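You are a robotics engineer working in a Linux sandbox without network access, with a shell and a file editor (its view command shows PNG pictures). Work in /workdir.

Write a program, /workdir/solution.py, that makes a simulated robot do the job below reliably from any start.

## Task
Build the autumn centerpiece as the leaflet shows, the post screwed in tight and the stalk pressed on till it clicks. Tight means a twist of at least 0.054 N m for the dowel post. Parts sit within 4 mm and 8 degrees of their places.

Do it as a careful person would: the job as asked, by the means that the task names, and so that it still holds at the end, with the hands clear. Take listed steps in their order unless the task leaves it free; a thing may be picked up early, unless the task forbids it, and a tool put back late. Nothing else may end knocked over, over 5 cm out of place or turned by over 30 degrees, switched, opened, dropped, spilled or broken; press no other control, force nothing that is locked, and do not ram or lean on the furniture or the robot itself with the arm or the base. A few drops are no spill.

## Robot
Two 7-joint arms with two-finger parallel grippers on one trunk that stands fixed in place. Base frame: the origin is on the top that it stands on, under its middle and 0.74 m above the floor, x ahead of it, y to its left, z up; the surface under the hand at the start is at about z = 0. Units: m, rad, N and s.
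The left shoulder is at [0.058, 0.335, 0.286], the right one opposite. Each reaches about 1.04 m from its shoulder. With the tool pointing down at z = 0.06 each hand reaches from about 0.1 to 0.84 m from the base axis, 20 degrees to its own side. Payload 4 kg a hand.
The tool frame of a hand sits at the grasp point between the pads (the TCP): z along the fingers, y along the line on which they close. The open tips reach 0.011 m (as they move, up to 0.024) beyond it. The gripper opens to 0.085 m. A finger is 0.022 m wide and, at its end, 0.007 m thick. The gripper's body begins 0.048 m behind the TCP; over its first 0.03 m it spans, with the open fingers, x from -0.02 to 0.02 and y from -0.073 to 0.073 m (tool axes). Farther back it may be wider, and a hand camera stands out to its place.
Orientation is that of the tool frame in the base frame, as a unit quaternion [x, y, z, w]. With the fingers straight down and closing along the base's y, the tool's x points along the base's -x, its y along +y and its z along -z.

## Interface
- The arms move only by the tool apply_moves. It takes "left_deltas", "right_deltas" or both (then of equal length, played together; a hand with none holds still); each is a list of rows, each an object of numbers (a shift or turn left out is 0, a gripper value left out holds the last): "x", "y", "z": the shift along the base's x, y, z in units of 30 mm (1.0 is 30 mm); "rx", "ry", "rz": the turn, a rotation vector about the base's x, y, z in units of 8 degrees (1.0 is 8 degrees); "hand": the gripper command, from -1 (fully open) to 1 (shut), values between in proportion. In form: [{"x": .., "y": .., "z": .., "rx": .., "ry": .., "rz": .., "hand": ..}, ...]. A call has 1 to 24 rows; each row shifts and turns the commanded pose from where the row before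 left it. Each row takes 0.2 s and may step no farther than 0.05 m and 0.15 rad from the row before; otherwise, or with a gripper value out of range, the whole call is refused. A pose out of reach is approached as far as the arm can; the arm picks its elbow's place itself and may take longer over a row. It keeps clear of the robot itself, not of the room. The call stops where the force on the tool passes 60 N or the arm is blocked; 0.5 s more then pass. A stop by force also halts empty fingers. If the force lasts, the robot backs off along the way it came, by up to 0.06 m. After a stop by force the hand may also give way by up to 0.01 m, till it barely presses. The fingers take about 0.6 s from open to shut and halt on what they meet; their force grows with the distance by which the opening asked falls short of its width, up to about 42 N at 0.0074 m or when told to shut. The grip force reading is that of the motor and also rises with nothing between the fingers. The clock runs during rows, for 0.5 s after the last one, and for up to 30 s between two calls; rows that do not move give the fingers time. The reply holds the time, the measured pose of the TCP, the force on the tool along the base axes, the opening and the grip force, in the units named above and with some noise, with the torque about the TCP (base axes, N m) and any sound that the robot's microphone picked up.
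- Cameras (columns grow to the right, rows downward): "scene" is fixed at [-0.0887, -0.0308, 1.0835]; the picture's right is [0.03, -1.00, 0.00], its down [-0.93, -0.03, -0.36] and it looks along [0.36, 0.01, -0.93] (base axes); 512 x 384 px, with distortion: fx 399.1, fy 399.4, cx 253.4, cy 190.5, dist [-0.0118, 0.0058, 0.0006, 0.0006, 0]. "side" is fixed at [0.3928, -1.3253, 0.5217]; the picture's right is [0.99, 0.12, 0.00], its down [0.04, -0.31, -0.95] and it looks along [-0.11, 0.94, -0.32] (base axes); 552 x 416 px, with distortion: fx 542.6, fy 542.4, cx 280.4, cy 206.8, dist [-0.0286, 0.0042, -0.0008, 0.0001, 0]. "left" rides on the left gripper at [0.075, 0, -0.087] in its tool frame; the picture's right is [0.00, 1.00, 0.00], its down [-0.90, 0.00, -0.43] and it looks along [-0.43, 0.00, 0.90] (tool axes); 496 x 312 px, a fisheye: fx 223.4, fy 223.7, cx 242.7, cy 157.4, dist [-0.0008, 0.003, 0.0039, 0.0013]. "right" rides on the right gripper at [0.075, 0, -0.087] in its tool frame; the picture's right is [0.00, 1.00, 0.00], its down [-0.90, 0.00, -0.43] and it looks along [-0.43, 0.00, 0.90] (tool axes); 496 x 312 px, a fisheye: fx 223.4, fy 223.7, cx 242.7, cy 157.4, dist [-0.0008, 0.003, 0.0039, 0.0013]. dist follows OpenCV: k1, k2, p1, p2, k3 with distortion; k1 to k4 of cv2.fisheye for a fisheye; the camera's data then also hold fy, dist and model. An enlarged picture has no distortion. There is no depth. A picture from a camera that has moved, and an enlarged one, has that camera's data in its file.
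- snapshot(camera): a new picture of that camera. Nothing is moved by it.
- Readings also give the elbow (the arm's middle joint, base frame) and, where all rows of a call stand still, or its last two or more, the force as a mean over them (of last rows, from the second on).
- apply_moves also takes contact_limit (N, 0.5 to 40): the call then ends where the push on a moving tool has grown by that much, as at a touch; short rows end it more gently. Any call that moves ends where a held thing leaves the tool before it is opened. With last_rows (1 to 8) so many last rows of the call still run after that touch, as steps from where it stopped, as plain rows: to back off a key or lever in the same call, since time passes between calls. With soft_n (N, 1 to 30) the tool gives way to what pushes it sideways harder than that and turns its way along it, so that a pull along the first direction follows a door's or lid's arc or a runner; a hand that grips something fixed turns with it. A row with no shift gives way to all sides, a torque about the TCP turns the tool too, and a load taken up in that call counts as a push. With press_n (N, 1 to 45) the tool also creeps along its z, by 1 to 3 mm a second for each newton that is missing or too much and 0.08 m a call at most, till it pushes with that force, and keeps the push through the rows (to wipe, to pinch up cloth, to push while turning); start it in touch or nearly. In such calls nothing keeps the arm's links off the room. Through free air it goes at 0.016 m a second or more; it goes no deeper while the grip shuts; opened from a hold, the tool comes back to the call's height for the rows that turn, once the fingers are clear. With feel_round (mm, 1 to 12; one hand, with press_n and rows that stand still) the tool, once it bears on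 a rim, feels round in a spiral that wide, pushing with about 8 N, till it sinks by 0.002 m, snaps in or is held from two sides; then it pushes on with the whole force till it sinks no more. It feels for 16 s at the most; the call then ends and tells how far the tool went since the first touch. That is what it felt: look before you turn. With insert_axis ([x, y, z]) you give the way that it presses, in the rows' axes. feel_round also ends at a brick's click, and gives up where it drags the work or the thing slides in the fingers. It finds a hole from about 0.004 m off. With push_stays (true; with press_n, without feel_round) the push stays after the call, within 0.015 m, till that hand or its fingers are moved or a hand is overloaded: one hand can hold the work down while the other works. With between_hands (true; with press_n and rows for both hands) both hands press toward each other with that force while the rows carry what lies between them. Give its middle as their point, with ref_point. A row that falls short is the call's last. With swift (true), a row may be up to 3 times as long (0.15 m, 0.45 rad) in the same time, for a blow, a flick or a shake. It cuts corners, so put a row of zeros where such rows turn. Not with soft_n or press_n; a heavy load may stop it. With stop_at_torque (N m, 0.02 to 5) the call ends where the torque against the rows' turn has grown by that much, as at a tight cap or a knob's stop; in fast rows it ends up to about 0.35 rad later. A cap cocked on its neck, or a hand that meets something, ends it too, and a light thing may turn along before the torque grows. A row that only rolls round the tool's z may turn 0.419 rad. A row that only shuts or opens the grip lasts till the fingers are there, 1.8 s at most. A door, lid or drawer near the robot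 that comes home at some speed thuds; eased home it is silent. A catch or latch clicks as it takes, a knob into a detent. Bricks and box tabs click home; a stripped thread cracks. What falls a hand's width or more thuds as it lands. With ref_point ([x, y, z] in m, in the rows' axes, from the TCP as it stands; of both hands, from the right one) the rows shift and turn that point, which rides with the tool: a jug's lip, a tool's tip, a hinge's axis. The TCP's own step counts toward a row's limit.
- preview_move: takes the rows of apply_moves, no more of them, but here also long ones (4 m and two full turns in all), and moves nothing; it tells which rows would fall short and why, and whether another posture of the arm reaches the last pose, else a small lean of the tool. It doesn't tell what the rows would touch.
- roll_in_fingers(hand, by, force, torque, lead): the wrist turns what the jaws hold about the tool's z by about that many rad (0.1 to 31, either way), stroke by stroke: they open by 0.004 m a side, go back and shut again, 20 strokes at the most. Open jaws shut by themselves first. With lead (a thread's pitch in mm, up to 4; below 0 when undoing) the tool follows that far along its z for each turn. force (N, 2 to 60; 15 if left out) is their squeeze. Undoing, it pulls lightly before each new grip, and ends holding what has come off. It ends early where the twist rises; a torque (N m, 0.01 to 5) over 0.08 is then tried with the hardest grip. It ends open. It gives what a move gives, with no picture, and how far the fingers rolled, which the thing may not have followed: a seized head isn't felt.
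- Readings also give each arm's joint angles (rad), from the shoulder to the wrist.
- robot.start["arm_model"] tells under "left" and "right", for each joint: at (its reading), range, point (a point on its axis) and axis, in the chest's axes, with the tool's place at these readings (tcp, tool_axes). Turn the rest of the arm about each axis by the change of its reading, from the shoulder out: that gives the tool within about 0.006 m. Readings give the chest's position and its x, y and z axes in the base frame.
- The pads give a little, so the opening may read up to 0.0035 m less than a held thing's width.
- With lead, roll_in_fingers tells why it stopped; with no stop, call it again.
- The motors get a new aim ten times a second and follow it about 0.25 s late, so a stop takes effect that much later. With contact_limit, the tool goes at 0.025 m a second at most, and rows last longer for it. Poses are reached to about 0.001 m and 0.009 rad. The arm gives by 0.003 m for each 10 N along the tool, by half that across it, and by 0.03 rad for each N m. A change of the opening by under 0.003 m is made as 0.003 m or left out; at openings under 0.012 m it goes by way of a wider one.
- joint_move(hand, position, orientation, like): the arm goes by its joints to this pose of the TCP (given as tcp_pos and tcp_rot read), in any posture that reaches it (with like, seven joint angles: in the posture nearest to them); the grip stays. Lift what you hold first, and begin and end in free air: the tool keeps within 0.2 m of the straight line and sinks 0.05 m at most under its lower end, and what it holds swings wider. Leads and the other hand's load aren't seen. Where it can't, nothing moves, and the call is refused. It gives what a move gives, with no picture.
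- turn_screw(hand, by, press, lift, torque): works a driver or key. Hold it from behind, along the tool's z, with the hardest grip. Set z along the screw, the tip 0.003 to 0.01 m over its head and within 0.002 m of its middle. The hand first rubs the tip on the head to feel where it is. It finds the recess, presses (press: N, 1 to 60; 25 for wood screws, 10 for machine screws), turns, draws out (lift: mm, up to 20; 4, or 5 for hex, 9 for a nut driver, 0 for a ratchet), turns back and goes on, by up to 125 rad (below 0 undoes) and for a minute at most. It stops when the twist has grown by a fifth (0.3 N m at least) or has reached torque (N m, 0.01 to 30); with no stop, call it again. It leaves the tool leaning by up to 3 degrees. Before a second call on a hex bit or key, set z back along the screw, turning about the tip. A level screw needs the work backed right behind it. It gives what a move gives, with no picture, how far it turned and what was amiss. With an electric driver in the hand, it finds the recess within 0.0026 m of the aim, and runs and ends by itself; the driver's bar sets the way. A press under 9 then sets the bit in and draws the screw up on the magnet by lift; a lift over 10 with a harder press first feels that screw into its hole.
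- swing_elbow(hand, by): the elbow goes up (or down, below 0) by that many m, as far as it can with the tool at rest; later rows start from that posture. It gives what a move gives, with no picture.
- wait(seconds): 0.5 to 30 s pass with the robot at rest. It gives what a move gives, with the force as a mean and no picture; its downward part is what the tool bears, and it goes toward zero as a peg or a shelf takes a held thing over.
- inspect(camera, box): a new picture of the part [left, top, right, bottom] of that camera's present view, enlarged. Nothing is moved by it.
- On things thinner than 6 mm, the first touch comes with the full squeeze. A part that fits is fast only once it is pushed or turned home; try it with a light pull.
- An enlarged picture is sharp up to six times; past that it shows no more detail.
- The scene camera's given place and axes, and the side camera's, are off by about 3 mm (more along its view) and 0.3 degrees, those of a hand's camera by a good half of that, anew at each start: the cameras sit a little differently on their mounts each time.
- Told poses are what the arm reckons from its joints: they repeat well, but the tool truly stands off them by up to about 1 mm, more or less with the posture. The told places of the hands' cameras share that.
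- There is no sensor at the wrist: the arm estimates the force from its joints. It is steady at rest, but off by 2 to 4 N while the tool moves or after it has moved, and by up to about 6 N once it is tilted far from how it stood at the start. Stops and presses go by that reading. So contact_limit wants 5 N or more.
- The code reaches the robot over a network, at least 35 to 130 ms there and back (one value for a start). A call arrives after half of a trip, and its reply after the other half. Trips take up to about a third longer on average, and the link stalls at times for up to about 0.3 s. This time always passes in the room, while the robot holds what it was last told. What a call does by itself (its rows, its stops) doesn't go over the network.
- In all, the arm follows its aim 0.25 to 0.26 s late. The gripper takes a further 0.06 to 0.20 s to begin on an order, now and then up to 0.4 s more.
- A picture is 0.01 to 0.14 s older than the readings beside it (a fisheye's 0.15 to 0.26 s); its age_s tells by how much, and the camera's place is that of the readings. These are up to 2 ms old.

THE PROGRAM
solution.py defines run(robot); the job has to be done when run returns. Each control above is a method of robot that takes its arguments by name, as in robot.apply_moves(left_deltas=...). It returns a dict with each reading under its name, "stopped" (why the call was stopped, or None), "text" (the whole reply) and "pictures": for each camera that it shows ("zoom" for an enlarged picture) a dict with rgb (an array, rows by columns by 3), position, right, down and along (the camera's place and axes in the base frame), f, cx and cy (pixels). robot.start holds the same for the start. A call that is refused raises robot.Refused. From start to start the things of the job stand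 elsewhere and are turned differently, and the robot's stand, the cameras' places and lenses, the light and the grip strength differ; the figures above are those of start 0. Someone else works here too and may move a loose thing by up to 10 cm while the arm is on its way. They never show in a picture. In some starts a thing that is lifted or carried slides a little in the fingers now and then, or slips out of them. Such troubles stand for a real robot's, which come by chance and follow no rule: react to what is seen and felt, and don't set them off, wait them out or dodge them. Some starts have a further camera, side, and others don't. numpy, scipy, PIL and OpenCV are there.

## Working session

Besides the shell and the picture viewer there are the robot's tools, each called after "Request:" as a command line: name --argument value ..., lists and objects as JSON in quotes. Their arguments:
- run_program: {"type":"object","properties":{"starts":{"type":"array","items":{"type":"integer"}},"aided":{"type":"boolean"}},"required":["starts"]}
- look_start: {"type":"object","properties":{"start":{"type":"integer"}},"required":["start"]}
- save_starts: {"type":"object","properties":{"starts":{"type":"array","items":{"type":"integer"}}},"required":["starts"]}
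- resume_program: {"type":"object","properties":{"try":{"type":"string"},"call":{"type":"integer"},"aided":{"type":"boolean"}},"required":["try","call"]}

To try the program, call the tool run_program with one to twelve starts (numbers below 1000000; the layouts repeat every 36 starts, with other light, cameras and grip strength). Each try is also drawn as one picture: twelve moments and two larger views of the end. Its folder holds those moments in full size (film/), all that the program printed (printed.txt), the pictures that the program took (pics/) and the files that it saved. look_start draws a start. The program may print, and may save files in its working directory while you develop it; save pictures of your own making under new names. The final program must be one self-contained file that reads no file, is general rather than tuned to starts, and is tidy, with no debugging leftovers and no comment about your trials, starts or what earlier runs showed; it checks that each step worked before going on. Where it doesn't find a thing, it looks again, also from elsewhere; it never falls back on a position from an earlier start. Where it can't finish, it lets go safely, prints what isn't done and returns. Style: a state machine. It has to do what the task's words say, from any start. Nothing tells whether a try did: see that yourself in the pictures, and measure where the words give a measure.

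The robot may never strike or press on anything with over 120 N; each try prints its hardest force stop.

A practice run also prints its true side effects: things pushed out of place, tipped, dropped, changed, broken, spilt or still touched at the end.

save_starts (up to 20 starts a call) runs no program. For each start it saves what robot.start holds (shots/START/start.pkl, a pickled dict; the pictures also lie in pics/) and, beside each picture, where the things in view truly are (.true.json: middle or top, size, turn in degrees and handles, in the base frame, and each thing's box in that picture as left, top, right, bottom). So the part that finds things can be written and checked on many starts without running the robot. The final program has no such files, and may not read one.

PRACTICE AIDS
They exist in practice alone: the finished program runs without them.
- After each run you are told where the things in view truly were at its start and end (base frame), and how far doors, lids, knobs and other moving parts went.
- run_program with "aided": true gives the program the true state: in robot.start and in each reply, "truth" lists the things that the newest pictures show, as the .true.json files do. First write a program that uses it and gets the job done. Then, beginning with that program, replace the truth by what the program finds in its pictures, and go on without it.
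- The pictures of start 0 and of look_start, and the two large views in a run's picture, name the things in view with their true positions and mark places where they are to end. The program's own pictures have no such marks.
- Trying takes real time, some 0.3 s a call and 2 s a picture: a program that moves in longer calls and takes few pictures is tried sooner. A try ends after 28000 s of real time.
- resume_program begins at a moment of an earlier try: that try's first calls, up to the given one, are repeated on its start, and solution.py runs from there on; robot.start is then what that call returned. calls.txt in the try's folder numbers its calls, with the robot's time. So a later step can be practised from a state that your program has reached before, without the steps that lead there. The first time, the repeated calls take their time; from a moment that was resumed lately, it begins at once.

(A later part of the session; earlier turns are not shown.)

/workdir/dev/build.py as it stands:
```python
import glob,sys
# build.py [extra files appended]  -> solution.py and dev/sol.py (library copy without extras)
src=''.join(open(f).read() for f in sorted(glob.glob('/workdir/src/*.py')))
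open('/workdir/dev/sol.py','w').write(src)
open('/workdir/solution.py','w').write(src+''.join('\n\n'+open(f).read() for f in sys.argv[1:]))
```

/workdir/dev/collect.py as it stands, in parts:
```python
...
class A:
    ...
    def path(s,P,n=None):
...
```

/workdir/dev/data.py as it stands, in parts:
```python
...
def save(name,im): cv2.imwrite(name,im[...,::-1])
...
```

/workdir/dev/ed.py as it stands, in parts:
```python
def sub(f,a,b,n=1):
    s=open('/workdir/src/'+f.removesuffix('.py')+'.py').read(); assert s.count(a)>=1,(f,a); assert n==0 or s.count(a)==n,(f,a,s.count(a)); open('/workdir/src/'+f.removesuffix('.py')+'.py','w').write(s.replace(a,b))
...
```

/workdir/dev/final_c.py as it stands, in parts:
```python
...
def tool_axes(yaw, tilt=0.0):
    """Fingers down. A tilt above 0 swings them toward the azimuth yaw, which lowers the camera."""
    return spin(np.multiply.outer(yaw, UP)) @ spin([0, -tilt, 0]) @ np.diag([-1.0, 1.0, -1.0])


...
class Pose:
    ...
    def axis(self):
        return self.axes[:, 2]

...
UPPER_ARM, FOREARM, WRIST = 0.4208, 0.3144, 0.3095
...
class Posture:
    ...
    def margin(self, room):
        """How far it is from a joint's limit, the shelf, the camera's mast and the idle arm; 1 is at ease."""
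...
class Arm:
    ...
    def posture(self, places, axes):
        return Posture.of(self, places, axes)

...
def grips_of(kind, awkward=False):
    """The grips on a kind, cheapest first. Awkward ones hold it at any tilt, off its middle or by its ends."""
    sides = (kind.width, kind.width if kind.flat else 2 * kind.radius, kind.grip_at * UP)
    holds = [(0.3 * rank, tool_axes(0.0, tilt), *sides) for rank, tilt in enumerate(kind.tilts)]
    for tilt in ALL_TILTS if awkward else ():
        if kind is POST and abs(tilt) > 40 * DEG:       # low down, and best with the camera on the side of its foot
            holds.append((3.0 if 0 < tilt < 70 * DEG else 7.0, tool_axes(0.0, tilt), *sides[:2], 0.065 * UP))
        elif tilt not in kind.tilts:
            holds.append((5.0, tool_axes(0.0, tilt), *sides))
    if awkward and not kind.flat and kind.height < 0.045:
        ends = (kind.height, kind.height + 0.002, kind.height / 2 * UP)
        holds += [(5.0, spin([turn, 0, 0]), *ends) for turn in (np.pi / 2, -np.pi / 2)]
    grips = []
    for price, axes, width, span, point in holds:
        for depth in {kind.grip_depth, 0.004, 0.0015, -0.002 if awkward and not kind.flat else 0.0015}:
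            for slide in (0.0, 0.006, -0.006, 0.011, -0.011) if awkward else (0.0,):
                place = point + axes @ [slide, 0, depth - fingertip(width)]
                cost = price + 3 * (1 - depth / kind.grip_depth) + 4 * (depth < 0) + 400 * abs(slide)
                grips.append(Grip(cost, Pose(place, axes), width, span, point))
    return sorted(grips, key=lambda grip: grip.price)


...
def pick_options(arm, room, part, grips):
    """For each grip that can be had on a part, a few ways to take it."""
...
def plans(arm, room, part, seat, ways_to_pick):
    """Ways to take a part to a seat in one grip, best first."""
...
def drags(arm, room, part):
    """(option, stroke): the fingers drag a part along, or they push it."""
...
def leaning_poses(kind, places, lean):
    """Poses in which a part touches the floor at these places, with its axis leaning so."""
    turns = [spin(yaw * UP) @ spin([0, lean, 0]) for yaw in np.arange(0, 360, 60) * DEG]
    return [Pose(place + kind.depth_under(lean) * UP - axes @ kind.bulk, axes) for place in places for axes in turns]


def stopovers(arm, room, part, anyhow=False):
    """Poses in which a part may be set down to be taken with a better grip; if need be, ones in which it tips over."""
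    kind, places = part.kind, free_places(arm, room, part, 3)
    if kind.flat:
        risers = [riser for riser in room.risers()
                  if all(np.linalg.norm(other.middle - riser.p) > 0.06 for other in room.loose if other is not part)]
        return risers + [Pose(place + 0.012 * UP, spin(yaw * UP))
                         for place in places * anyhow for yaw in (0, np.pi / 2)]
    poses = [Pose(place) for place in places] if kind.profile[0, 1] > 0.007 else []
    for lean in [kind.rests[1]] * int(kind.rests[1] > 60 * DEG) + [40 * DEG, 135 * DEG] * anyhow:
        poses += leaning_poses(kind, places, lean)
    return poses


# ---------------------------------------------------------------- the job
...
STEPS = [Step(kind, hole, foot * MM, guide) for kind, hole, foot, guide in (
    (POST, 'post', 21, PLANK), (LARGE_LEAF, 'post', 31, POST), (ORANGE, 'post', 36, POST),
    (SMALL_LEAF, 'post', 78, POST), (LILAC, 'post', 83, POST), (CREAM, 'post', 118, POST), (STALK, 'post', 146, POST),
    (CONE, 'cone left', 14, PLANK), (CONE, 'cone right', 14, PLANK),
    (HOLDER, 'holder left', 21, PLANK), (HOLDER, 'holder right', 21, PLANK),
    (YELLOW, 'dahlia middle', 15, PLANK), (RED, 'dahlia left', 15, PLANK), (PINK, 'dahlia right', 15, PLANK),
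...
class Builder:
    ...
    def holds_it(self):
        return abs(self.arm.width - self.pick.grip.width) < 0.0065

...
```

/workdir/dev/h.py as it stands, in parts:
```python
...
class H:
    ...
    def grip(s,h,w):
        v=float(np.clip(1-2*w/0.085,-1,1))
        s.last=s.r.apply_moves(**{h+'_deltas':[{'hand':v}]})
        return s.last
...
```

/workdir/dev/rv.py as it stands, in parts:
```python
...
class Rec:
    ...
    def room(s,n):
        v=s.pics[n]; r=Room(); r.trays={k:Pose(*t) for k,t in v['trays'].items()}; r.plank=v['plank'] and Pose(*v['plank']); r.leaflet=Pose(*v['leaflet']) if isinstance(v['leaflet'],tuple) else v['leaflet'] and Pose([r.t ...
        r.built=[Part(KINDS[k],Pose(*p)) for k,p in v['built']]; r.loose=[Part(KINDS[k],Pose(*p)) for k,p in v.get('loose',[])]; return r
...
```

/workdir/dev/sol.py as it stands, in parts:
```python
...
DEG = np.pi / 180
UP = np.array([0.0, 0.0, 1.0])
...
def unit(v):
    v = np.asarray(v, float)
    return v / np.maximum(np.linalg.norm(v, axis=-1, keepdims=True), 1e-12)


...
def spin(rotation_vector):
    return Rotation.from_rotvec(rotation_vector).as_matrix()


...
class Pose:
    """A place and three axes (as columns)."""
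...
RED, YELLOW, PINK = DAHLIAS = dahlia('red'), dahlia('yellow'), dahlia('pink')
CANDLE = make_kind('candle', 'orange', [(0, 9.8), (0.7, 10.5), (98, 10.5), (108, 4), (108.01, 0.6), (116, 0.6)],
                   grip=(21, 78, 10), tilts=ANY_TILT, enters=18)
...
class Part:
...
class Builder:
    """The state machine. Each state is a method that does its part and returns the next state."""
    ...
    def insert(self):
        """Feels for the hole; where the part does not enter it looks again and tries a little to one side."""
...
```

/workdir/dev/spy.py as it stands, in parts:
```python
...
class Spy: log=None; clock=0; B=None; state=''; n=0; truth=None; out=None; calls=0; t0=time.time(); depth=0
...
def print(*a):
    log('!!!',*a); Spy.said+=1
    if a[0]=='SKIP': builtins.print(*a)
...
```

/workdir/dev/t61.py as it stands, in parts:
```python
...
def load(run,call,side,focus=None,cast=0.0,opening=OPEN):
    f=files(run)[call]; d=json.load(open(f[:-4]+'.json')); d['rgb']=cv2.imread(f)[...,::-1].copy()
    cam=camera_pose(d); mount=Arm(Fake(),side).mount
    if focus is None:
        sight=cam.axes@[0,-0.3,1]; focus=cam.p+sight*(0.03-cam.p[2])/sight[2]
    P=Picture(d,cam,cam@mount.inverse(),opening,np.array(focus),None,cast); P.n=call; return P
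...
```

View /workdir/m.png

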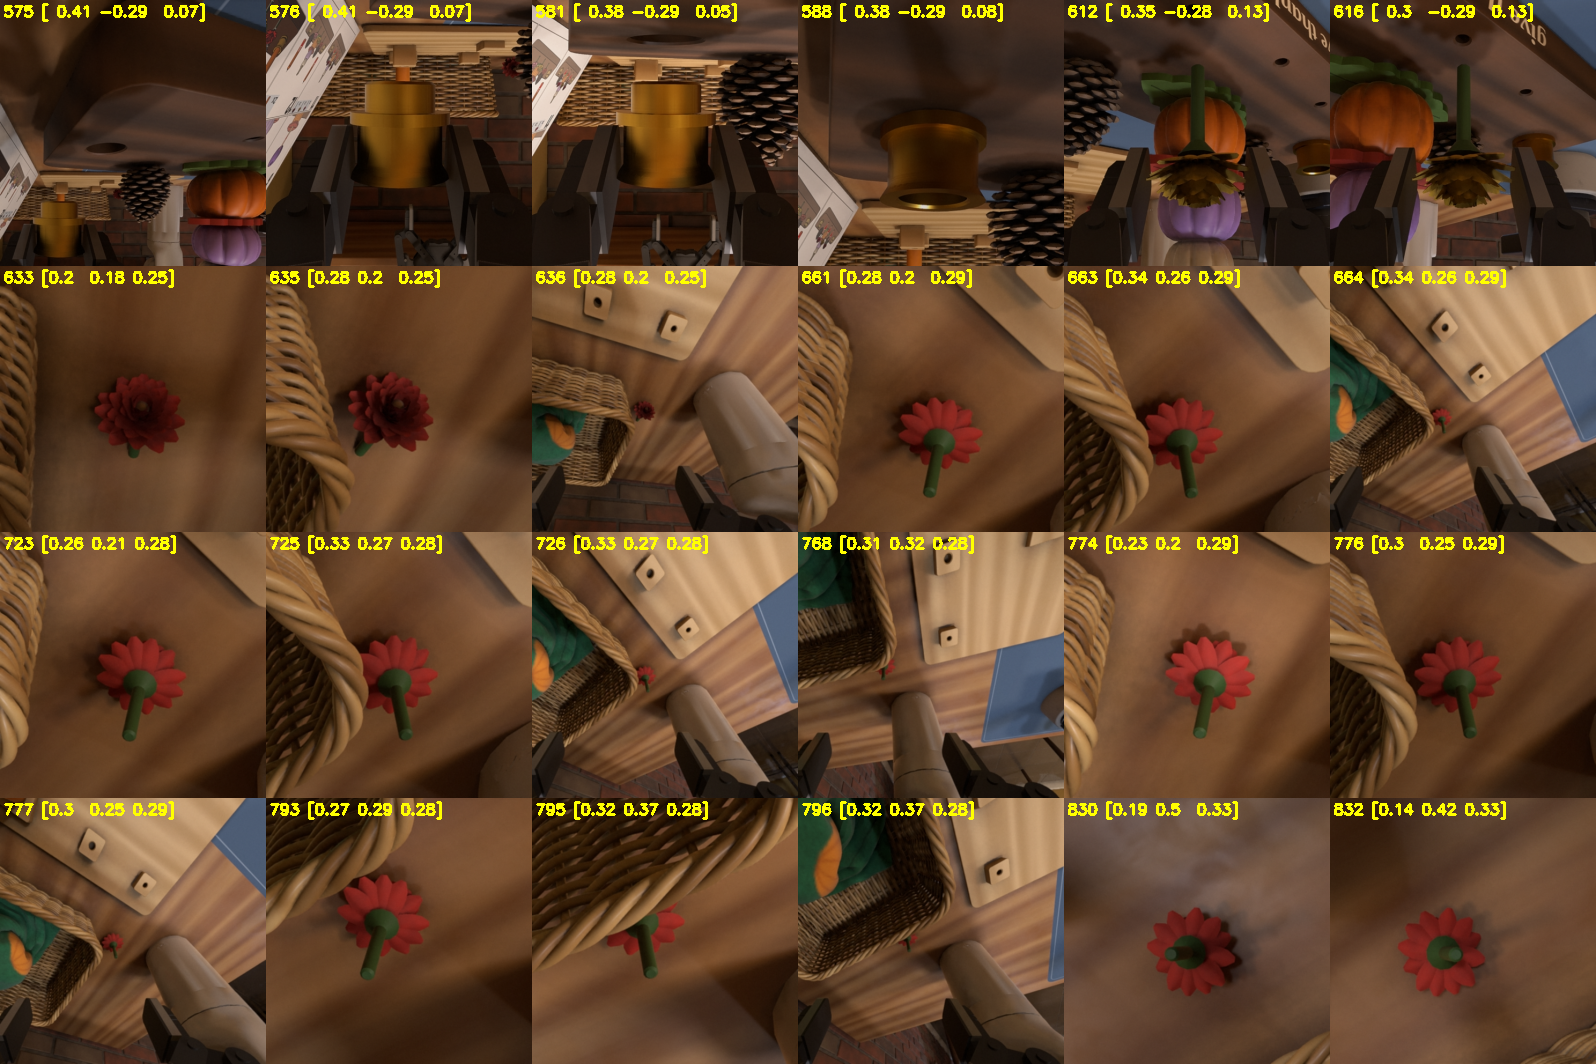

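```bash
cd /workdir; cat > dev/t70.py <<'E'
import sys,pickle,json,time; sys.path.insert(0,'/workdir/dev')
from sol import *
np.set_printoptions(precision=3,suppress=True,linewidth=200)
class R: start=pickle.load(open('/workdir/shots/32/start.pkl','rb')); Refused=Exception
B=Builder(R()); room=B.room
room.trays={'left':Pose([0.3,0.18,0]),'right':Pose([0.3,-0.43,0])}; room.plank=Pose([0.252,-0.135,0],spin(-14*DEG*UP))
room.loose=[Part(CANDLE,Pose([0.395,0.252,0.009]))]
def tri(ns):
    A=np.zeros((3,3)); b=np.zeros(3)
    for n,(u,v) in ns:
        c=json.load(open('/workdir/runs/045_start248/pics/%d_zoom.json'%n)); im=cv2.imread('/workdir/runs/045_start248/pics/%d_zoom.png'%n); k=im.shape[0]/266
        d=unit(np.array(c['along'])+np.array(c['right'])*(u*k-c['cx'])/c['f']+np.array(c['down'])*(v*k-c['cy'])/c['f']); M=np.eye(3)-np.outer(d,d); A+=M; b+=M@c['position']
    return np.linalg.solve(A,b)
if __name__=='__main__':
    print('lying tip',tri([(633,(133,187)),(635,(360-266,186))]),'face',tri([(633,(140,140)),(635,(393-266,141))]))
    print('tip 661',tri([(661,(930-798,491-266)),(663,(1190-1064,491-266))]))
    print('tip 723',tri([(723,(130,735-532)),(725,(405-266,734-532))]))
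    print('tip 774',tri([(774,(1201-1064,732-532)),(776,(1469-1330,732-532))]))
    print('tip 793',tri([(793,(367-266,973-798)),(795,(650-532,973-798))]))
    print(RED.height,RED.profile,RED.bulk,RED.rests,RED.width,RED.grip_at,RED.tilts,RED.grip_depth)
E
python3 dev/t70.py; sed -n 636,800p runs/045_start248/calls.txt | awk '{printf "%s %s %s; ",$1,$2,$4}'; grep -n "def tool_axes" -A8 solution.py; python3 -c "
from PIL import Image
a=Image.open('shots/32/pics/000_scene.png').convert('RGB');b=Image.open('shots/32/pics/000_side.png').convert('RGB') if __import__('os').path.exists('shots/32/pics/000_side.png') else a
o=Image.new('RGB',(1700,660));o.paste(a.resize((820,615)),(0,0));o.paste(b.resize((876,660)),(824,0));o.save('m.png')"
```

```text
lying tip [0.186 0.433 0.004] face [0.188 0.386 0.02 ]
tip 661 [0.183 0.354 0.06 ]
tip 723 [0.182 0.355 0.059]
tip 774 [0.183 0.364 0.058]
tip 793 [0.174 0.409 0.061]
0.062 [[0.    0.002 0.   ]
 [0.001 0.003 0.   ]
 [0.038 0.003 0.   ]
 [0.042 0.005 0.001]
 [0.044 0.015 0.002]
 [0.047 0.018 0.002]
 [0.053 0.016 0.002]
 [0.058 0.011 0.001]
 [0.06  0.005 0.001]
 [0.062 0.001 0.001]] [0.    0.    0.048] (np.float64(0.0), np.float64(1.2217304763960306), np.float64(3.141592653589793)) 0.041 0.05 (np.float64(0.3490658503988659), np.float64(0.5235987755982988), np.float64(0.17453292519943295), np.float64(0.6981317007977318), np.float64(0.0), np.float64(0.8028514559173916), np.float64(-0.2617993877991494), np.float64(-0.5235987755982988), np.float64(-0.6981317007977318), np.float64(-0.8028514559173916), np.float64(0.9599310885968813), np.float64(-0.9599310885968813), np.float64(-1.1344640137963142), np.float64(1.1344640137963142), np.float64(-1.3089969389957472), np.float64(-1.5707963267948966)) 0.008
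636 1185.4 preview_move; 637 1186.0 preview_move; 638 1186.1 preview_move; 639 1186.2 preview_move; 640 1186.9 preview_move; 641 1187.1 preview_move; 642 1187.2 preview_move; 643 1187.3 preview_move; 644 1187.5 preview_move; 645 1187.6 preview_move; 646 1187.9 preview_move; 647 1188.1 preview_move; 648 1188.2 preview_move; 649 1188.5 preview_move; 650 1188.6 preview_move; 651 1188.7 preview_move; 652 1189.0 preview_move; 653 1189.2 preview_move; 654 1189.3 preview_move; 655 1197.0 apply_moves; 656 1199.2 apply_moves; 657 1199.9 apply_moves; 658 1200.2 preview_move; 659 1203.8 apply_moves; 660 1207.2 apply_moves; 661 1210.6 apply_moves; 662 1214.0 apply_moves; 663 1218.1 apply_moves; 664 1219.7 wait; 665 1221.2 apply_moves; 666 1223.1 swing_elbow; 667 1226.7 apply_moves; 668 1230.3 apply_moves; 669 1233.9 apply_moves; 670 1237.3 apply_moves; 671 1237.5 preview_move; 672 1240.3 apply_moves; 673 1242.9 apply_moves; 674 1243.0 inspect; 675 1246.0 apply_moves; 676 1246.0 inspect; 677 1250.7 inspect; 678 1254.4 preview_move; 679 1257.2 preview_move; 680 1257.9 preview_move; 681 1258.0 preview_move; 682 1259.6 preview_move; 683 1261.6 preview_move; 684 1261.8 preview_move; 685 1262.1 preview_move; 686 1262.5 preview_move; 687 1263.1 preview_move; 688 1263.3 preview_move; 689 1263.4 preview_move; 690 1270.7 apply_moves; 691 1272.8 apply_moves; 692 1273.6 apply_moves; 693 1274.6 apply_moves; 694 1275.0 preview_move; 695 1278.7 apply_moves; 696 1282.3 apply_moves; 697 1285.9 apply_moves; 698 1289.3 apply_moves; 699 1293.2 apply_moves; 700 1294.0 apply_moves; 701 1295.8 apply_moves; 702 1296.8 apply_moves; 703 1300.2 apply_moves; 704 1300.9 apply_moves; 705 1302.5 wait; 706 1303.5 apply_moves; 707 1307.2 apply_moves; 708 1308.6 swing_elbow; 709 1312.0 apply_moves; 710 1315.2 apply_moves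; 711 1318.4 apply_moves; 712 1318.5 preview_move; 713 1321.5 apply_moves; 714 1324.3 apply_moves; 715 1324.4 inspect; 716 1327.6 apply_moves; 717 1327.7 inspect; 718 1330.4 inspect; 719 1332.0 wait; 720 1333.0 apply_moves; 721 1333.3 preview_move; 722 1336.9 apply_moves; 723 1337.0 inspect; 724 1340.0 apply_moves; 725 1340.1 inspect; 726 1344.8 inspect; 727 1351.7 apply_moves; 728 1351.8 preview_move; 729 1355.0 apply_moves; 730 1358.2 apply_moves; 731 1361.2 apply_moves; 732 1366.5 apply_moves; 733 1367.3 apply_moves; 734 1370.6 apply_moves; 735 1371.4 apply_moves; 736 1373.0 wait; 737 1375.2 apply_moves; 738 1375.4 preview_move; 739 1378.7 apply_moves; 740 1381.7 apply_moves; 741 1384.6 apply_moves; 742 1384.7 inspect; 743 1387.8 apply_moves; 744 1387.8 inspect; 745 1392.6 inspect; 746 1400.2 apply_moves; 747 1401.0 apply_moves; 748 1401.3 preview_move; 749 1405.0 apply_moves; 750 1408.3 apply_moves; 751 1411.5 apply_moves; 752 1412.9 swing_elbow; 753 1416.1 apply_moves; 754 1419.5 apply_moves; 755 1421.6 apply_moves; 756 1422.4 apply_moves; 757 1425.9 apply_moves; 758 1426.7 apply_moves; 759 1428.2 wait; 760 1429.5 apply_moves; 761 1431.1 apply_moves; 762 1432.7 wait; 763 1433.7 apply_moves; 764 1435.1 apply_moves; 765 1436.8 wait; 766 1437.8 apply_moves; 767 1439.3 apply_moves; 768 1440.8 wait; 769 1441.8 apply_moves; 770 1442.6 apply_moves; 771 1454.3 joint_move; 772 1457.0 apply_moves; 773 1457.2 preview_move; 774 1460.6 apply_moves; 775 1464.0 apply_moves; 776 1467.4 apply_moves; 777 1467.4 inspect; 778 1470.5 apply_moves; 779 1470.5 inspect; 780 1474.5 inspect; 781 1479.1 wait; 782 1480.1 apply_moves; 783 1480.3 preview_move; 784 1483.1 apply_moves; 785 1483.2 inspect; 786 1486.2 apply_moves; 787 1486.3 inspect; 788 1490.5 inspect; 789 1495.1 wait; 790 1496.1 apply_moves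; 791 1496.3 preview_move; 792 1499.3 apply_moves; 793 1499.4 inspect; 794 1502.4 apply_moves; 795 1502.5 inspect; 796 1506.7 inspect; 797 1511.1 wait; 798 1512.0 apply_moves; 799 1512.2 preview_move; 800 1515.3 apply_moves; 51:def tool_axes(yaw, tilt=0.0):
52-    """Fingers down. A tilt above 0 swings them toward the azimuth yaw, which lowers the camera."""
53-    return spin(np.multiply.outer(yaw, UP)) @ spin([0, -tilt, 0]) @ np.diag([-1.0, 1.0, -1.0])
54-
55-
56-def yaw_of(axes):
57-    return np.arctan2(-axes[..., 0, 1], axes[..., 1, 1])
58-
59-
```

View /workdir/m.png

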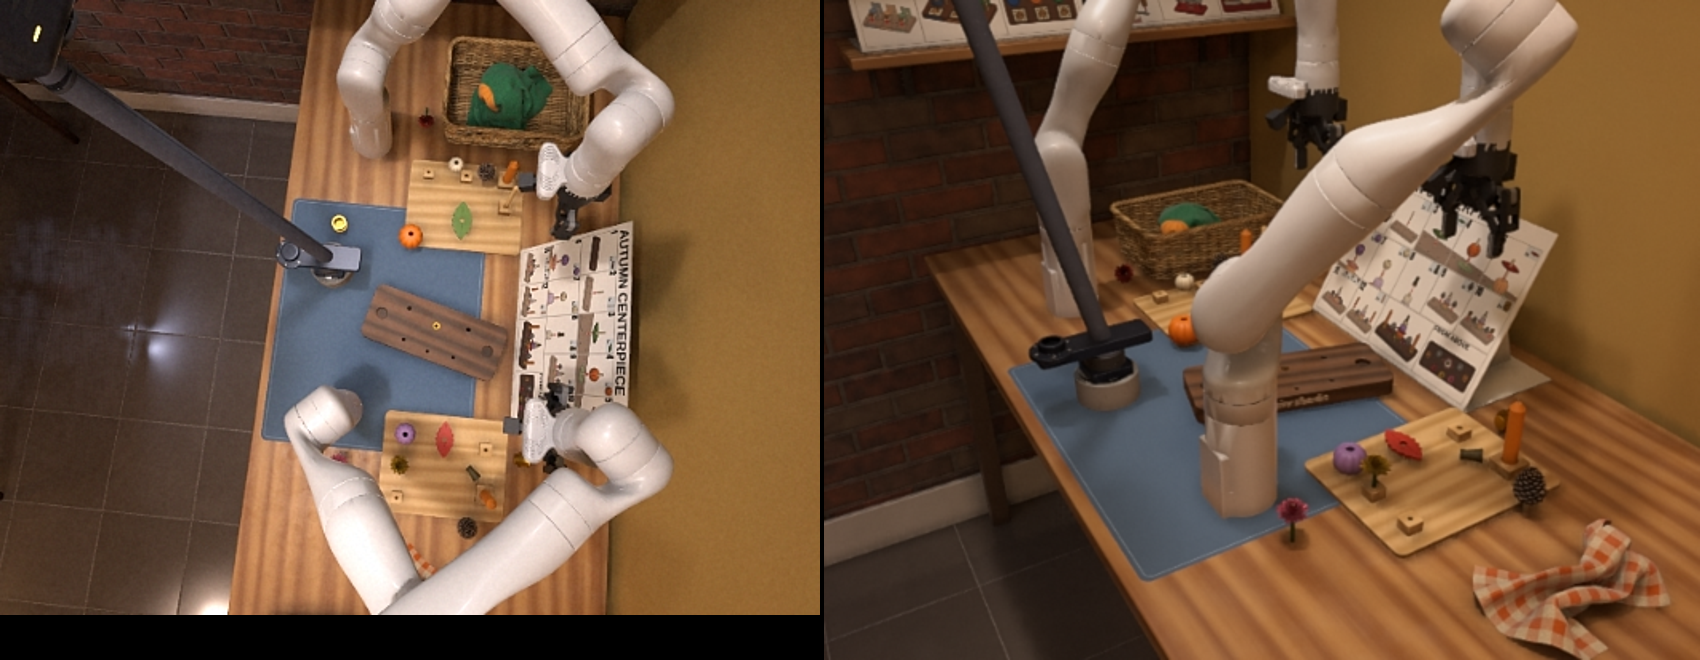

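```bash
cd /workdir; sed -n 1180,1211p solution.py; grep -n "^RED\|^YELLOW\|def dahlia\|^CONE\|^CANDLE \|^POST \|^STALK\|^HOLDER" -A4 solution.py | cut -c1-140 | head -70; grep -n "^class Kind" -A45 solution.py; cat dev/ed.py
```

```text
def pinch(kind, view):
    """The point round which a part turns in the fingers."""
    return view.tool.out([0, 0, fingertip(view.opening) - kind.grip_depth])


def fit_held(kind, guess, view, room, level, upright, turn, effort=1.5):
    """A fit of a part in the fingers, which may have slid by so many millimetres and turned by so many degrees."""
    motions = np.c_[freedom((level, 0.5, upright), axes=spin(yaw_of(view.tool.axes) * UP)),
                    freedom(turn=(turn, turn, turn * kind.flat), axes=guess.axes)]
    blockers = [part for part in room.loose + room.built if part.kind is not kind and part.kind is not POST
                and part.middle[2] + part.kind.size > guess.out(kind.bulk)[2]
                and np.linalg.norm(part.middle - view.camera.p) < part.kind.size + 0.12]
    return fit_part(kind, guess, motions, [view], pinch(kind, view), blockers, effort)


def find_held(kind, guess, view, room, anew):
    """The farther a held part seems to have moved, the better it has to show. A new load may lie any way round."""
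    fits = [(fit_held(kind, guess.raised(rise), view, room, *sizes), handicap) for rise, *sizes, handicap in (
        (0, 0.8, 0.8, 1.5, 0), (-0.003, 0.8, 1.5, 1.5, 0.06), (0, 3, 3, 6, 0.1), (0, 8, 8, 15, 0.18))]
    for angle in (-12, -8, -4, 4, 8, 12) if kind in DAHLIAS else ():
        swung = moved(guess, pinch(kind, view), np.r_[0, 0, 0, angle * DEG * view.tool.axes[:, 1]])
        fits.append((fit_held(kind, swung, view, room, 0.6, 0.6, 1.5), 0.05))
    if anew:
        turns = [view.tool.axes @ [aside, about, 0] * DEG for about in range(-150, 210, 30) for aside in (-20, 20)]
        guesses = [moved(guess, guess.out(kind.bulk), np.r_[0, 0, 0, turn]) for turn in turns]
        rough = [fit_held(kind, pose, view, room, 4, 4, 12, 0.4) for pose in guesses]
        fits.append((fit_held(kind, max(rough, key=lambda found: found.score).pose, view, room, 2, 2, 5), 0.18))
    return max(fits, key=lambda pair: pair[0].score - pair[1])[0]


191:def dahlia(colour):
192-    profile = [(0, 2.4), (0.6, 3), (38, 3), (42, 5, 1), (44.5, 14.5, 2), (47, 18, 2), (53.5, 15.8, 1.5),
193-               (57.7, 10.8, 1.2), (60.3, 4.5, 1.2), (62, 0.5, 1.2)]
194-    return make_kind(f'{colour} dahlia', colour, profile, grip=(41, 50, 8), tilts=ANY_TILT, enters=16,
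195-                     rests=(0, 70, 180), peg=38)
--
207:POST = make_kind('post', '', [(0, 2.4), (0.6, 3), (10, 3), (10.01, 5), (137, 5, 0.35), (138, 4.2)],
208-                 grip=(10, 124, 14), tilts=(0,), enters=10, peg=10)
209-LARGE_LEAF, SMALL_LEAF = leaf('large leaf', 'green', 92, 48), leaf('small leaf', 'coral red', 78, 40)
210-ORANGE = pumpkin('orange pumpkin', 'orange', 29, 42, (-24, 32, 38, -20, 44))
211-LILAC = pumpkin('lilac pumpkin', 'lilac', 24, 35, (20, 30, 10, 40, 0, -10, -20, -30, 46, -40))
--
213:STALK = make_kind('stalk', 'olive', [(0, 10.3), (21, 7), (30.5, 7.5)], [(0, 0, 0, 6)],
214-                  grip=(15, 20, 8), tilts=(-75, -60, -90, -45, -30, 30, 45, 60, 75, 90, 10, -105), enters=11,
215-                  rests=(0, 97, 180))
216:CONE = make_kind('cone', 'scales', [(0, 3.4), (0.6, 4), (17, 4), (17.01, 6, 1), (20, 11, 1), (24, 17, 1),
217-                                    (31, 20.3, 1), (41, 20.3, 1), (48, 18, 1), (55, 14.7, 1), (64, 8.3, 1),
218-                                    (68, 3.5, 1), (69, 1, 1)],
219-                 grip=(42.5, 32, 8), tilts=(30, 20, 40, 46, 55, 65, 10, 0) + ANY_TILT[6:], enters=17,
220-                 rests=(0, 104, 65), peg=17)
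221:HOLDER = make_kind('holder', 'brass glare', [(0, 11.4), (0.6, 12), (10, 12), (10.01, 17), (14, 17), (14.01, 14.5),
222-                                             (28, 14.5), (32, 17)], [(0, 0, 32, 12.3), (0, 0, 31, 11.3)],
223-                   grip=(34, 24, 8), tilts=ANY_TILT, enters=10, rests=(0, 90, 180))
224:RED, YELLOW, PINK = DAHLIAS = dahlia('red'), dahlia('yellow'), dahlia('pink')
225:CANDLE = make_kind('candle', 'orange', [(0, 9.8), (0.7, 10.5), (98, 10.5), (108, 4), (108.01, 0.6), (116, 0.6)],
226-                   grip=(21, 78, 10), tilts=ANY_TILT, enters=18)
227-
228-# The plank's y points to its back. Each hole: x, y, radius at the mouth.
229-HOLES = {'post': (0, 15, 4.25), 'cone left': (-72, 32, 5.3), 'cone right': (72, 32, 5.3),
104:class Kind:
105-    """A sort of thing. Its frame has the origin at its foot and z along its axis."""
106-    name: str
107-    colours: tuple               # none where it looks like the table
108-    profile: np.ndarray          # (height, radius, raggedness) from foot to top
109-    rims: np.ndarray             # of its holes: (x, y, z, radius)
110-    outline: np.ndarray = None   # (x, y) round a flat thing, counterclockwise
111-    width: float = 0.0           # between the pads
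112-    grip_at: float = 0.0         # height of the grip
113-    grip_depth: float = 0.0      # of that point behind the fingertips
114-    tilts: tuple = ()            # of the hand against the axis, best first
115-    enters: float = 0.0          # how deep it sits in its hole
116-    rests: tuple = ()            # the leans of its axis at which it may come to rest
117-    peg: float = 0.0             # the length of a peg of another colour at its foot
118-
119-    @property
120-    def flat(self):
121-        return self.outline is not None
122-
123-    @property
124-    def height(self):
125-        return self.profile[-1, 0]
126-
127-    @property
128-    def radius(self):
129-        return self.profile[:, 1].max()
130-
131-    @property
132-    def size(self):
133-        """The radius of a ball round it."""
134-        return np.hypot(self.profile[:, 0] - self.height / 2, self.profile[:, 1]).max()
135-
136-    @cached_property
137-    def bulk(self):
138-        """The middle of its volume."""
139-        heights = np.linspace(0, self.height, 50)
140-        return np.average(heights, weights=self.radius_at(heights) ** 2) * UP
141-
142-    @cached_property
143-    def body(self):
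144-        """Points spread through its volume."""
145-        random = np.random.default_rng(0)
146-        if self.flat:
147-            return np.c_[self.outline * random.uniform(0.4, 0.85, (len(self.outline), 1)),
148-                         np.full(len(self.outline), self.height)]
149-        points = random.uniform([-self.radius, -self.radius, 0], [self.radius, self.radius, self.height], (600, 3))
def sub(f,a,b,n=1):
    s=open('/workdir/src/'+f.removesuffix('.py')+'.py').read(); assert s.count(a)>=1,(f,a); assert n==0 or s.count(a)==n,(f,a,s.count(a)); open('/workdir/src/'+f.removesuffix('.py')+'.py','w').write(s.replace(a,b))
def between(f,a,b,new):
    """replaces from a up to (not including) b"""
    s=open('/workdir/src/'+f.removesuffix('.py')+'.py').read(); i=s.index(a); j=s.index(b,i+1) if b else len(s); open('/workdir/src/'+f.removesuffix('.py')+'.py','w').write(s[:i]+new+s[j:])
```

```bash
cd /workdir; cp -r src src_c; cd dev; cat > /tmp/e1.py <<'E'
from ed import *
sub('f_plan','''    grips = []
    for price, axes, width, span, point in holds:''','''    if awkward and kind in DAHLIAS:
        stem = (0.006, 0.008, 0.008 * UP)
        holds += [(10.0, tool_axes(0.0, tilt * DEG), *stem) for tilt in range(105, 270, 15)]
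    grips = []
    for price, axes, width, span, point in holds:''')
sub('f_plan','Awkward ones hold it at any tilt, off its middle or by its ends.','Awkward ones hold it at any tilt, off its middle, by ends or stem.')
sub('f_plan','''    for lean in [kind.rests[1]] * int(kind.rests[1] > 60 * DEG) + [40 * DEG, 135 * DEG] * anyhow:
        poses += leaning_poses(kind, places, lean)
''','''    for lean in [kind.rests[1]] * int(kind.rests[1] > 60 * DEG) + [40 * DEG, 135 * DEG] * anyhow:
        poses += leaning_poses(kind, places, lean)
    if kind in DAHLIAS and part.pose.axis[2] < -0.9:
        poses += leaning_poses(kind, places, np.pi)[::6]
''')
sub('g_job','''        return abs(self.arm.width - self.pick.grip.width) < 0.0065''','''        return self.arm.width > 0.001 and abs(self.arm.width - self.pick.grip.width) < 0.0065''')
E
PYTHONPATH=. python3 /tmp/e1.py; cd ..; python3 dev/build.py; cp dev/final_c.py solution.py; cat > dev/t71.py <<'E'
from t70 import *
def down(x,y): return Pose([x,y,0.062],spin([np.pi,0,0]))
ly=leaning_poses(RED,[np.array([0.187,0.392,0])],70*DEG)[0]; R0=spin(-np.pi/2*UP); ly=Pose(np.array([0.187,0.392,0])+R0@(ly.p-[0.187,0.392,0]),R0@ly.axes); print(ly.p,ly.axis)
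for pose in [down(0.183,0.354),down(0.183,0.38),down(0.174,0.409),down(0.168,0.45),ly]:
    part=Part(RED,pose); room.loose=room.loose[:1]+[part]; print('==',pose.p)
    for arm in (B.left,B.right):
        t=time.time(); P=list(pick_options(arm,room,part,grips_of(RED,True))); print(arm.side,len(P),'%.1fs'%(time.time()-t))
        for w in sorted(P,key=lambda w:w[0].cost)[:5]:
            o=w[0]; print('   cost %.1f price %.1f w %.3f'%(o.cost,o.grip.price,o.grip.width),'z',o.pose.axes[:,2],'x',o.pose.axes[:,0],'p',o.pose.p,'margin %.2f'%arm.posture(o.pose.p,o.pose.axes).margin(room),'wrist',o.pose.p-WRIST*o.pose.axes[:,2])
        if P:
            for i,s in enumerate(stopovers(arm,room,part)):
                W=plans(arm,room,part,s,P[:12])
                if W and i%6==0 or W and i>17: print('     stop',i,s.p,s.axis,'%.1f'%W[0].cost,W[0].pick.grip.width)
        else:
            D=sorted(drags(arm,room,part),key=lambda d:d[0].cost)
            for o,s in D[:6]: print('   drag %.1f'%o.cost,'open %.3f'%o.opening,o.drop,'z',o.pose.axes[:,2],'x',o.pose.axes[:,0],'p',o.pose.p,s)
E
cd dev; time python3 t71.py
```

```text
[0.187 0.437 0.003] [ 0.    -0.94   0.342]
== [0.183 0.354 0.062]
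left 37 1.3s
   cost 10.7 price 10.0 w 0.006 z [-0.     0.866 -0.5  ] x [ 0.    -0.5   -0.866] p [0.183 0.34  0.062] margin 0.92 wrist [0.183 0.072 0.217]
   cost 12.1 price 11.5 w 0.006 z [-0.     0.866 -0.5  ] x [ 0.    -0.5   -0.866] p [0.183 0.336 0.064] margin 0.99 wrist [0.183 0.068 0.219]
   cost 12.9 price 12.4 w 0.006 z [-0.     0.866 -0.5  ] x [ 0.    -0.5   -0.866] p [0.183 0.334 0.065] margin 1.03 wrist [0.183 0.066 0.22 ]
   cost 13.1 price 12.4 w 0.006 z [-0.     0.866 -0.5  ] x [ 0.    -0.5   -0.866] p [0.183 0.337 0.057] margin 1.02 wrist [0.183 0.069 0.212]
   cost 13.4 price 12.4 w 0.006 z [-0.     0.866 -0.5  ] x [ 0.    -0.5   -0.866] p [0.183 0.343 0.067] margin 0.83 wrist [0.183 0.075 0.222]
     stop 0 [0.315 0.01  0.003] [0.94  0.    0.342] 20.5 0.006
     stop 6 [ 0.395 -0.01   0.003] [0.94  0.    0.342] 19.6 0.006
     stop 18 [0.36  0.01  0.062] [ 0.  0. -1.] 10.8 0.006
     stop 19 [ 0.44  -0.01   0.062] [ 0.  0. -1.] 10.8 0.006
     stop 20 [0.28  0.03  0.062] [ 0.  0. -1.] 10.8 0.006
right 102 1.1s
   cost 14.2 price 10.0 w 0.006 z [-0.092  0.701 -0.707] x [-0.092  0.701  0.707] p [0.185 0.343 0.066] margin 0.30 wrist [0.213 0.126 0.284]
   cost 14.2 price 10.0 w 0.006 z [-0.092  0.701 -0.707] x [ 0.092 -0.701 -0.707] p [0.185 0.343 0.066] margin 0.30 wrist [0.213 0.126 0.284]
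   cost 14.8 price 11.5 w 0.006 z [-0.092  0.701 -0.707] x [-0.092  0.701  0.707] p [0.185 0.34  0.068] margin 0.32 wrist [0.213 0.123 0.287]
   cost 14.8 price 11.5 w 0.006 z [-0.092  0.701 -0.707] x [ 0.092 -0.701 -0.707] p [0.185 0.34  0.068] margin 0.32 wrist [0.213 0.123 0.287]
   cost 15.0 price 10.0 w 0.006 z [-0.224  0.837 -0.5  ] x [ 0.129 -0.483 -0.866] p [0.187 0.34  0.062] margin 0.37 wrist [0.256 0.081 0.217]
     stop 6 [0.315 0.01  0.003] [0.94  0.    0.342] 23.4 0.006
     stop 12 [ 0.395 -0.01   0.003] [0.94  0.    0.342] 23.9 0.006
     stop 18 [ 0.48  -0.29   0.062] [ 0.  0. -1.] 14.2 0.006
     stop 19 [0.36  0.01  0.062] [ 0.  0. -1.] 14.2 0.006
     stop 20 [ 0.44  -0.01   0.062] [ 0.  0. -1.] 14.2 0.006
== [0.183 0.38  0.062]
left 12 0.6s
   cost 18.1 price 12.4 w 0.006 z [-0.     0.866 -0.5  ] x [ 0.    -0.5   -0.866] p [0.183 0.36  0.065] margin 0.46 wrist [0.183 0.092 0.22 ]
   cost 21.1 price 14.8 w 0.006 z [-0.     0.866 -0.5  ] x [ 0.    -0.5   -0.866] p [0.183 0.357 0.06 ] margin 0.56 wrist [0.183 0.089 0.215]
   cost 21.9 price 17.8 w 0.006 z [-0.     0.866 -0.5  ] x [ 0.    -0.5   -0.866] p [0.183 0.357 0.067] margin 0.52 wrist [0.183 0.089 0.222]
   cost 23.6 price 16.8 w 0.006 z [ 0.113  0.859 -0.5  ] x [-0.065 -0.496 -0.866] p [0.18  0.355 0.056] margin 0.22 wrist [0.145 0.089 0.211]
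   cost 24.3 price 20.1 w 0.006 z [-0.     0.866 -0.5  ] x [ 0.    -0.5   -0.866] p [0.183 0.354 0.062] margin 0.61 wrist [0.183 0.086 0.217]
     stop 0 [0.315 0.01  0.003] [0.94  0.    0.342] 26.0 0.006
     stop 6 [ 0.395 -0.01   0.003] [0.94  0.    0.342] 25.2 0.006
     stop 18 [0.36  0.01  0.062] [ 0.  0. -1.] 18.2 0.006
     stop 19 [ 0.44  -0.01   0.062] [ 0.  0. -1.] 18.2 0.006
     stop 20 [0.28  0.03  0.062] [ 0.  0. -1.] 18.2 0.006
right 0 0.7s
   drag 34.5 open 0.000 0.0 z [-0.045  0.255 -0.966] x [0.985 0.174 0.   ] p [0.177 0.414 0.042] [ 0.011 -0.064  0.   ]
   drag 42.3 open 0.000 0.0 z [ 0.045  0.255 -0.966] x [ 0.985 -0.174  0.   ] p [0.19  0.422 0.042] [-0.011 -0.064  0.   ]
== [0.174 0.409 0.062]
left 0 0.5s
right 0 0.6s
   drag 36.4 open 0.000 0.0 z [-0.045  0.255 -0.966] x [0.985 0.174 0.   ] p [0.181 0.371 0.042] [-0.011  0.064  0.   ]
   drag 41.2 open 0.000 0.0 z [-0.045  0.255 -0.966] x [0.985 0.174 0.   ] p [0.169 0.435 0.042] [ 0.011 -0.064  0.   ]
== [0.168 0.45  0.062]
left 0 0.5s
right 0 0.5s
== [0.187 0.437 0.003]
left 0 0.6s
right 0 1.1s
   drag 40.3 open 0.000 0.0 z [-0.045  0.255 -0.966] x [0.985 0.174 0.   ] p [0.181 0.425 0.048] [ 0.011 -0.064  0.   ]
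   drag 42.2 open 0.000 0.0 z [ 0.045  0.255 -0.966] x [ 0.985 -0.174  0.   ] p [0.193 0.425 0.048] [-0.011 -0.064  0.   ]
real	0m39.561s
user	0m36.817s
sys	0m1.169s
```

```bash
cd /workdir; cat > /tmp/cfg.py <<'E'
Spy.cap=480
TRIES=14
_sv=Builder.survey
def survey(s):
    r=_sv(s)
    s.todo=[STEPS[12]]
    return r
Builder.survey=survey
Builder.doubt_neighbours=lambda s,p:None
E
python3 dev/build.py dev/spy.py /tmp/cfg.py
```

```text
(no output)
```

Request:
run_program --starts '[104,140,176,284]' --aided true

```text
start 104: the program ran to its end; ended at 352 s after 185 calls; force stops 0; side effects: none; picture: runs/046_start104/film.png
truly, at the start (base frame, m): centerpiece plank middle [0.252, -0.135, 0.016], turned -15.0 degrees; large wooden leaf middle [0.295, 0.141, 0.021], turned -90.0 degrees; orange wooden pumpkin middle [0.177, 0.086, 0.03], turned 177.0 degrees; small wooden leaf middle [0.297, -0.371, 0.021], turned -90.0 degrees; lilac wooden pumpkin middle [0.208, -0.367, 0.027], turned 178.0 degrees; cream wooden pumpkin middle [0.269, 0.278, 0.023], turned 111.0 degrees; candle holder middle [0.004, 0.103, 0.016], turned 144.0 degrees; dinner candle middle [0.395, 0.252, 0.063], turned -90.0 degrees; pegged pine cone middle [0.341, 0.256, 0.044], turned 166.0 degrees; candle holder middle [0.471, -0.399, 0.017], turned -90.0 degrees; dinner candle middle [0.395, -0.48, 0.063], turned -90.0 degrees; pegged pine cone middle [0.36, -0.549, 0.035], turned 111.0 degrees; red silk dahlia middle [0.186, 0.404, 0.014], turned -9.0 degrees; yellow silk dahlia middle [0.202, -0.43, 0.04], turned -90.0 degrees; pink silk dahlia middle [0.069, -0.442, 0.031], turned -148.0 degrees; dowel post middle [0.395, 0.18, 0.078], turned -90.0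 degrees
truly, at the end (base frame, m): centerpiece plank middle [0.252, -0.135, 0.016], turned -14.0 degrees; large wooden leaf middle [0.295, 0.141, 0.021], turned -90.0 degrees; orange wooden pumpkin middle [0.177, 0.086, 0.03], turned 177.0 degrees; small wooden leaf middle [0.297, -0.371, 0.021], turned -90.0 degrees; lilac wooden pumpkin middle [0.208, -0.367, 0.027], turned 178.0 degrees; cream wooden pumpkin middle [0.269, 0.278, 0.023], turned 111.0 degrees; candle holder middle [0.004, 0.103, 0.016], turned 144.0 degrees; dinner candle middle [0.395, 0.252, 0.063], turned -90.0 degrees; pegged pine cone middle [0.341, 0.256, 0.044], turned 166.0 degrees; candle holder middle [0.471, -0.399, 0.017], turned -90.0 degrees; dinner candle middle [0.395, -0.48, 0.063], turned -90.0 degrees; pegged pine cone middle [0.36, -0.549, 0.035], turned 111.0 degrees; red silk dahlia middle [0.184, -0.159, 0.046], turned -159.0 degrees; yellow silk dahlia middle [0.202, -0.43, 0.04], turned -90.0 degrees; pink silk dahlia middle [0.069, -0.442, 0.031], turned -148.0 degrees; dowel post middle [0.395, 0.18, 0.078], turned -90.0 degrees

start 140: the program ran to its end; ended at 390 s after 200 calls; force stops 0; side effects: cp red is still touched; picture: runs/046_start140/film.png
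truly, at the start (base frame, m): centerpiece plank middle [0.252, -0.135, 0.016], turned -15.0 degrees; large wooden leaf middle [0.295, 0.141, 0.021], turned -90.0 degrees; orange wooden pumpkin middle [0.177, 0.086, 0.03], turned 177.0 degrees; small wooden leaf middle [0.297, -0.371, 0.021], turned -90.0 degrees; lilac wooden pumpkin middle [0.208, -0.367, 0.027], turned 178.0 degrees; cream wooden pumpkin middle [0.269, 0.278, 0.023], turned 111.0 degrees; candle holder middle [0.004, 0.103, 0.016], turned 144.0 degrees; dinner candle middle [0.395, 0.252, 0.063], turned -90.0 degrees; pegged pine cone middle [0.341, 0.256, 0.044], turned 166.0 degrees; candle holder middle [0.471, -0.399, 0.017], turned -90.0 degrees; dinner candle middle [0.395, -0.48, 0.063], turned -90.0 degrees; pegged pine cone middle [0.36, -0.549, 0.035], turned 111.0 degrees; red silk dahlia middle [0.186, 0.404, 0.014], turned -9.0 degrees; yellow silk dahlia middle [0.202, -0.43, 0.04], turned -90.0 degrees; pink silk dahlia middle [0.069, -0.442, 0.031], turned -148.0 degrees; dowel post middle [0.395, 0.18, 0.078], turned -90.0 degrees
truly, at the end (base frame, m): centerpiece plank middle [0.252, -0.135, 0.016], turned -15.0 degrees; large wooden leaf middle [0.295, 0.141, 0.021], turned -90.0 degrees; orange wooden pumpkin middle [0.177, 0.086, 0.03], turned 177.0 degrees; small wooden leaf middle [0.297, -0.371, 0.021], turned -90.0 degrees; lilac wooden pumpkin middle [0.208, -0.367, 0.027], turned 178.0 degrees; cream wooden pumpkin middle [0.269, 0.278, 0.023], turned 111.0 degrees; candle holder middle [0.004, 0.103, 0.016], turned 144.0 degrees; dinner candle middle [0.395, 0.252, 0.063], turned -90.0 degrees; pegged pine cone middle [0.341, 0.256, 0.044], turned 166.0 degrees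; candle holder middle [0.471, -0.399, 0.017], turned -90.0 degrees; dinner candle middle [0.395, -0.48, 0.063], turned -90.0 degrees; pegged pine cone middle [0.36, -0.549, 0.035], turned 111.0 degrees; red silk dahlia middle [0.184, -0.158, 0.06], turned -2.0 degrees; yellow silk dahlia middle [0.202, -0.43, 0.04], turned -90.0 degrees; pink silk dahlia middle [0.069, -0.442, 0.031], turned -148.0 degrees; dowel post middle [0.395, 0.18, 0.078], turned -90.0 degrees

start 176: the program ran to its end; ended at 386 s after 172 calls; force stops 0; side effects: cp red is still touched; picture: runs/046_start176/film.png
truly, at the start (base frame, m): centerpiece plank middle [0.252, -0.135, 0.016], turned -15.0 degrees; large wooden leaf middle [0.295, 0.141, 0.021], turned -90.0 degrees; orange wooden pumpkin middle [0.177, 0.086, 0.03], turned 177.0 degrees; small wooden leaf middle [0.297, -0.371, 0.021], turned -90.0 degrees; lilac wooden pumpkin middle [0.208, -0.367, 0.027], turned 178.0 degrees; cream wooden pumpkin middle [0.269, 0.278, 0.023], turned 111.0 degrees; candle holder middle [0.004, 0.103, 0.016], turned 144.0 degrees; dinner candle middle [0.395, 0.252, 0.063], turned -90.0 degrees; pegged pine cone middle [0.341, 0.256, 0.044], turned 166.0 degrees; candle holder middle [0.471, -0.399, 0.017], turned -90.0 degrees; dinner candle middle [0.395, -0.48, 0.063], turned -90.0 degrees; pegged pine cone middle [0.36, -0.549, 0.035], turned 111.0 degrees; red silk dahlia middle [0.186, 0.404, 0.014], turned -9.0 degrees; yellow silk dahlia middle [0.202, -0.43, 0.04], turned -90.0 degrees; pink silk dahlia middle [0.069, -0.442, 0.031], turned -148.0 degrees; dowel post middle [0.395, 0.18, 0.078], turned -90.0 degrees
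truly, at the end (base frame, m): centerpiece plank middle [0.252, -0.135, 0.016], turned -15.0 degrees; large wooden leaf middle [0.295, 0.141, 0.021], turned -90.0 degrees; orange wooden pumpkin middle [0.177, 0.086, 0.03], turned 177.0 degrees; small wooden leaf middle [0.297, -0.371, 0.021], turned -90.0 degrees; lilac wooden pumpkin middle [0.208, -0.367, 0.027], turned 178.0 degrees; cream wooden pumpkin middle [0.269, 0.278, 0.023], turned 111.0 degrees; candle holder middle [0.004, 0.103, 0.016], turned 144.0 degrees; dinner candle middle [0.395, 0.252, 0.063], turned -90.0 degrees; pegged pine cone middle [0.341, 0.256, 0.044], turned 166.0 degrees; candle holder middle [0.471, -0.399, 0.017], turned -90.0 degrees; dinner candle middle [0.395, -0.48, 0.063], turned -90.0 degrees; pegged pine cone middle [0.36, -0.549, 0.035], turned 111.0 degrees; red silk dahlia middle [0.45, -0.399, 0.191], turned -168.0 degrees; yellow silk dahlia middle [0.202, -0.43, 0.04], turned -90.0 degrees; pink silk dahlia middle [0.069, -0.442, 0.031], turned -148.0 degrees; dowel post middle [0.395, 0.18, 0.078], turned -90.0 degrees

start 284: the program ran to its end; ended at 326 s after 131 calls; force stops 0; side effects: none; picture: runs/046_start284/film.png
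truly, at the start (base frame, m): centerpiece plank middle [0.252, -0.135, 0.016], turned -15.0 degrees; large wooden leaf middle [0.295, 0.141, 0.021], turned -90.0 degrees; orange wooden pumpkin middle [0.177, 0.086, 0.03], turned 177.0 degrees; small wooden leaf middle [0.297, -0.371, 0.021], turned -90.0 degrees; lilac wooden pumpkin middle [0.208, -0.367, 0.027], turned 178.0 degrees; cream wooden pumpkin middle [0.269, 0.278, 0.023], turned 111.0 degrees; candle holder middle [0.004, 0.103, 0.016], turned 144.0 degrees; dinner candle middle [0.395, 0.252, 0.063], turned -90.0 degrees; pegged pine cone middle [0.341, 0.256, 0.044], turned 166.0 degrees; candle holder middle [0.471, -0.399, 0.017], turned -90.0 degrees; dinner candle middle [0.395, -0.48, 0.063], turned -90.0 degrees; pegged pine cone middle [0.36, -0.549, 0.035], turned 111.0 degrees; red silk dahlia middle [0.186, 0.404, 0.014], turned -9.0 degrees; yellow silk dahlia middle [0.202, -0.43, 0.04], turned -90.0 degrees; pink silk dahlia middle [0.069, -0.442, 0.031], turned -148.0 degrees; dowel post middle [0.395, 0.18, 0.078], turned -90.0 degrees
truly, at the end (base frame, m): centerpiece plank middle [0.252, -0.135, 0.016], turned -15.0 degrees; large wooden leaf middle [0.295, 0.141, 0.021], turned -90.0 degrees; orange wooden pumpkin middle [0.177, 0.086, 0.03], turned 177.0 degrees; small wooden leaf middle [0.297, -0.371, 0.021], turned -90.0 degrees; lilac wooden pumpkin middle [0.208, -0.367, 0.027], turned 178.0 degrees; cream wooden pumpkin middle [0.269, 0.278, 0.023], turned 111.0 degrees; candle holder middle [0.004, 0.103, 0.016], turned 144.0 degrees; dinner candle middle [0.395, 0.252, 0.063], turned -90.0 degrees; pegged pine cone middle [0.341, 0.256, 0.044], turned 166.0 degrees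; candle holder middle [0.471, -0.399, 0.017], turned -90.0 degrees; dinner candle middle [0.395, -0.48, 0.063], turned -90.0 degrees; pegged pine cone middle [0.36, -0.549, 0.035], turned 111.0 degrees; red silk dahlia middle [0.479, 0.211, 0.031], turned -4.0 degrees; yellow silk dahlia middle [0.202, -0.43, 0.04], turned -90.0 degrees; pink silk dahlia middle [0.069, -0.442, 0.031], turned -148.0 degrees; dowel post middle [0.395, 0.18, 0.078], turned -90.0 degrees
```

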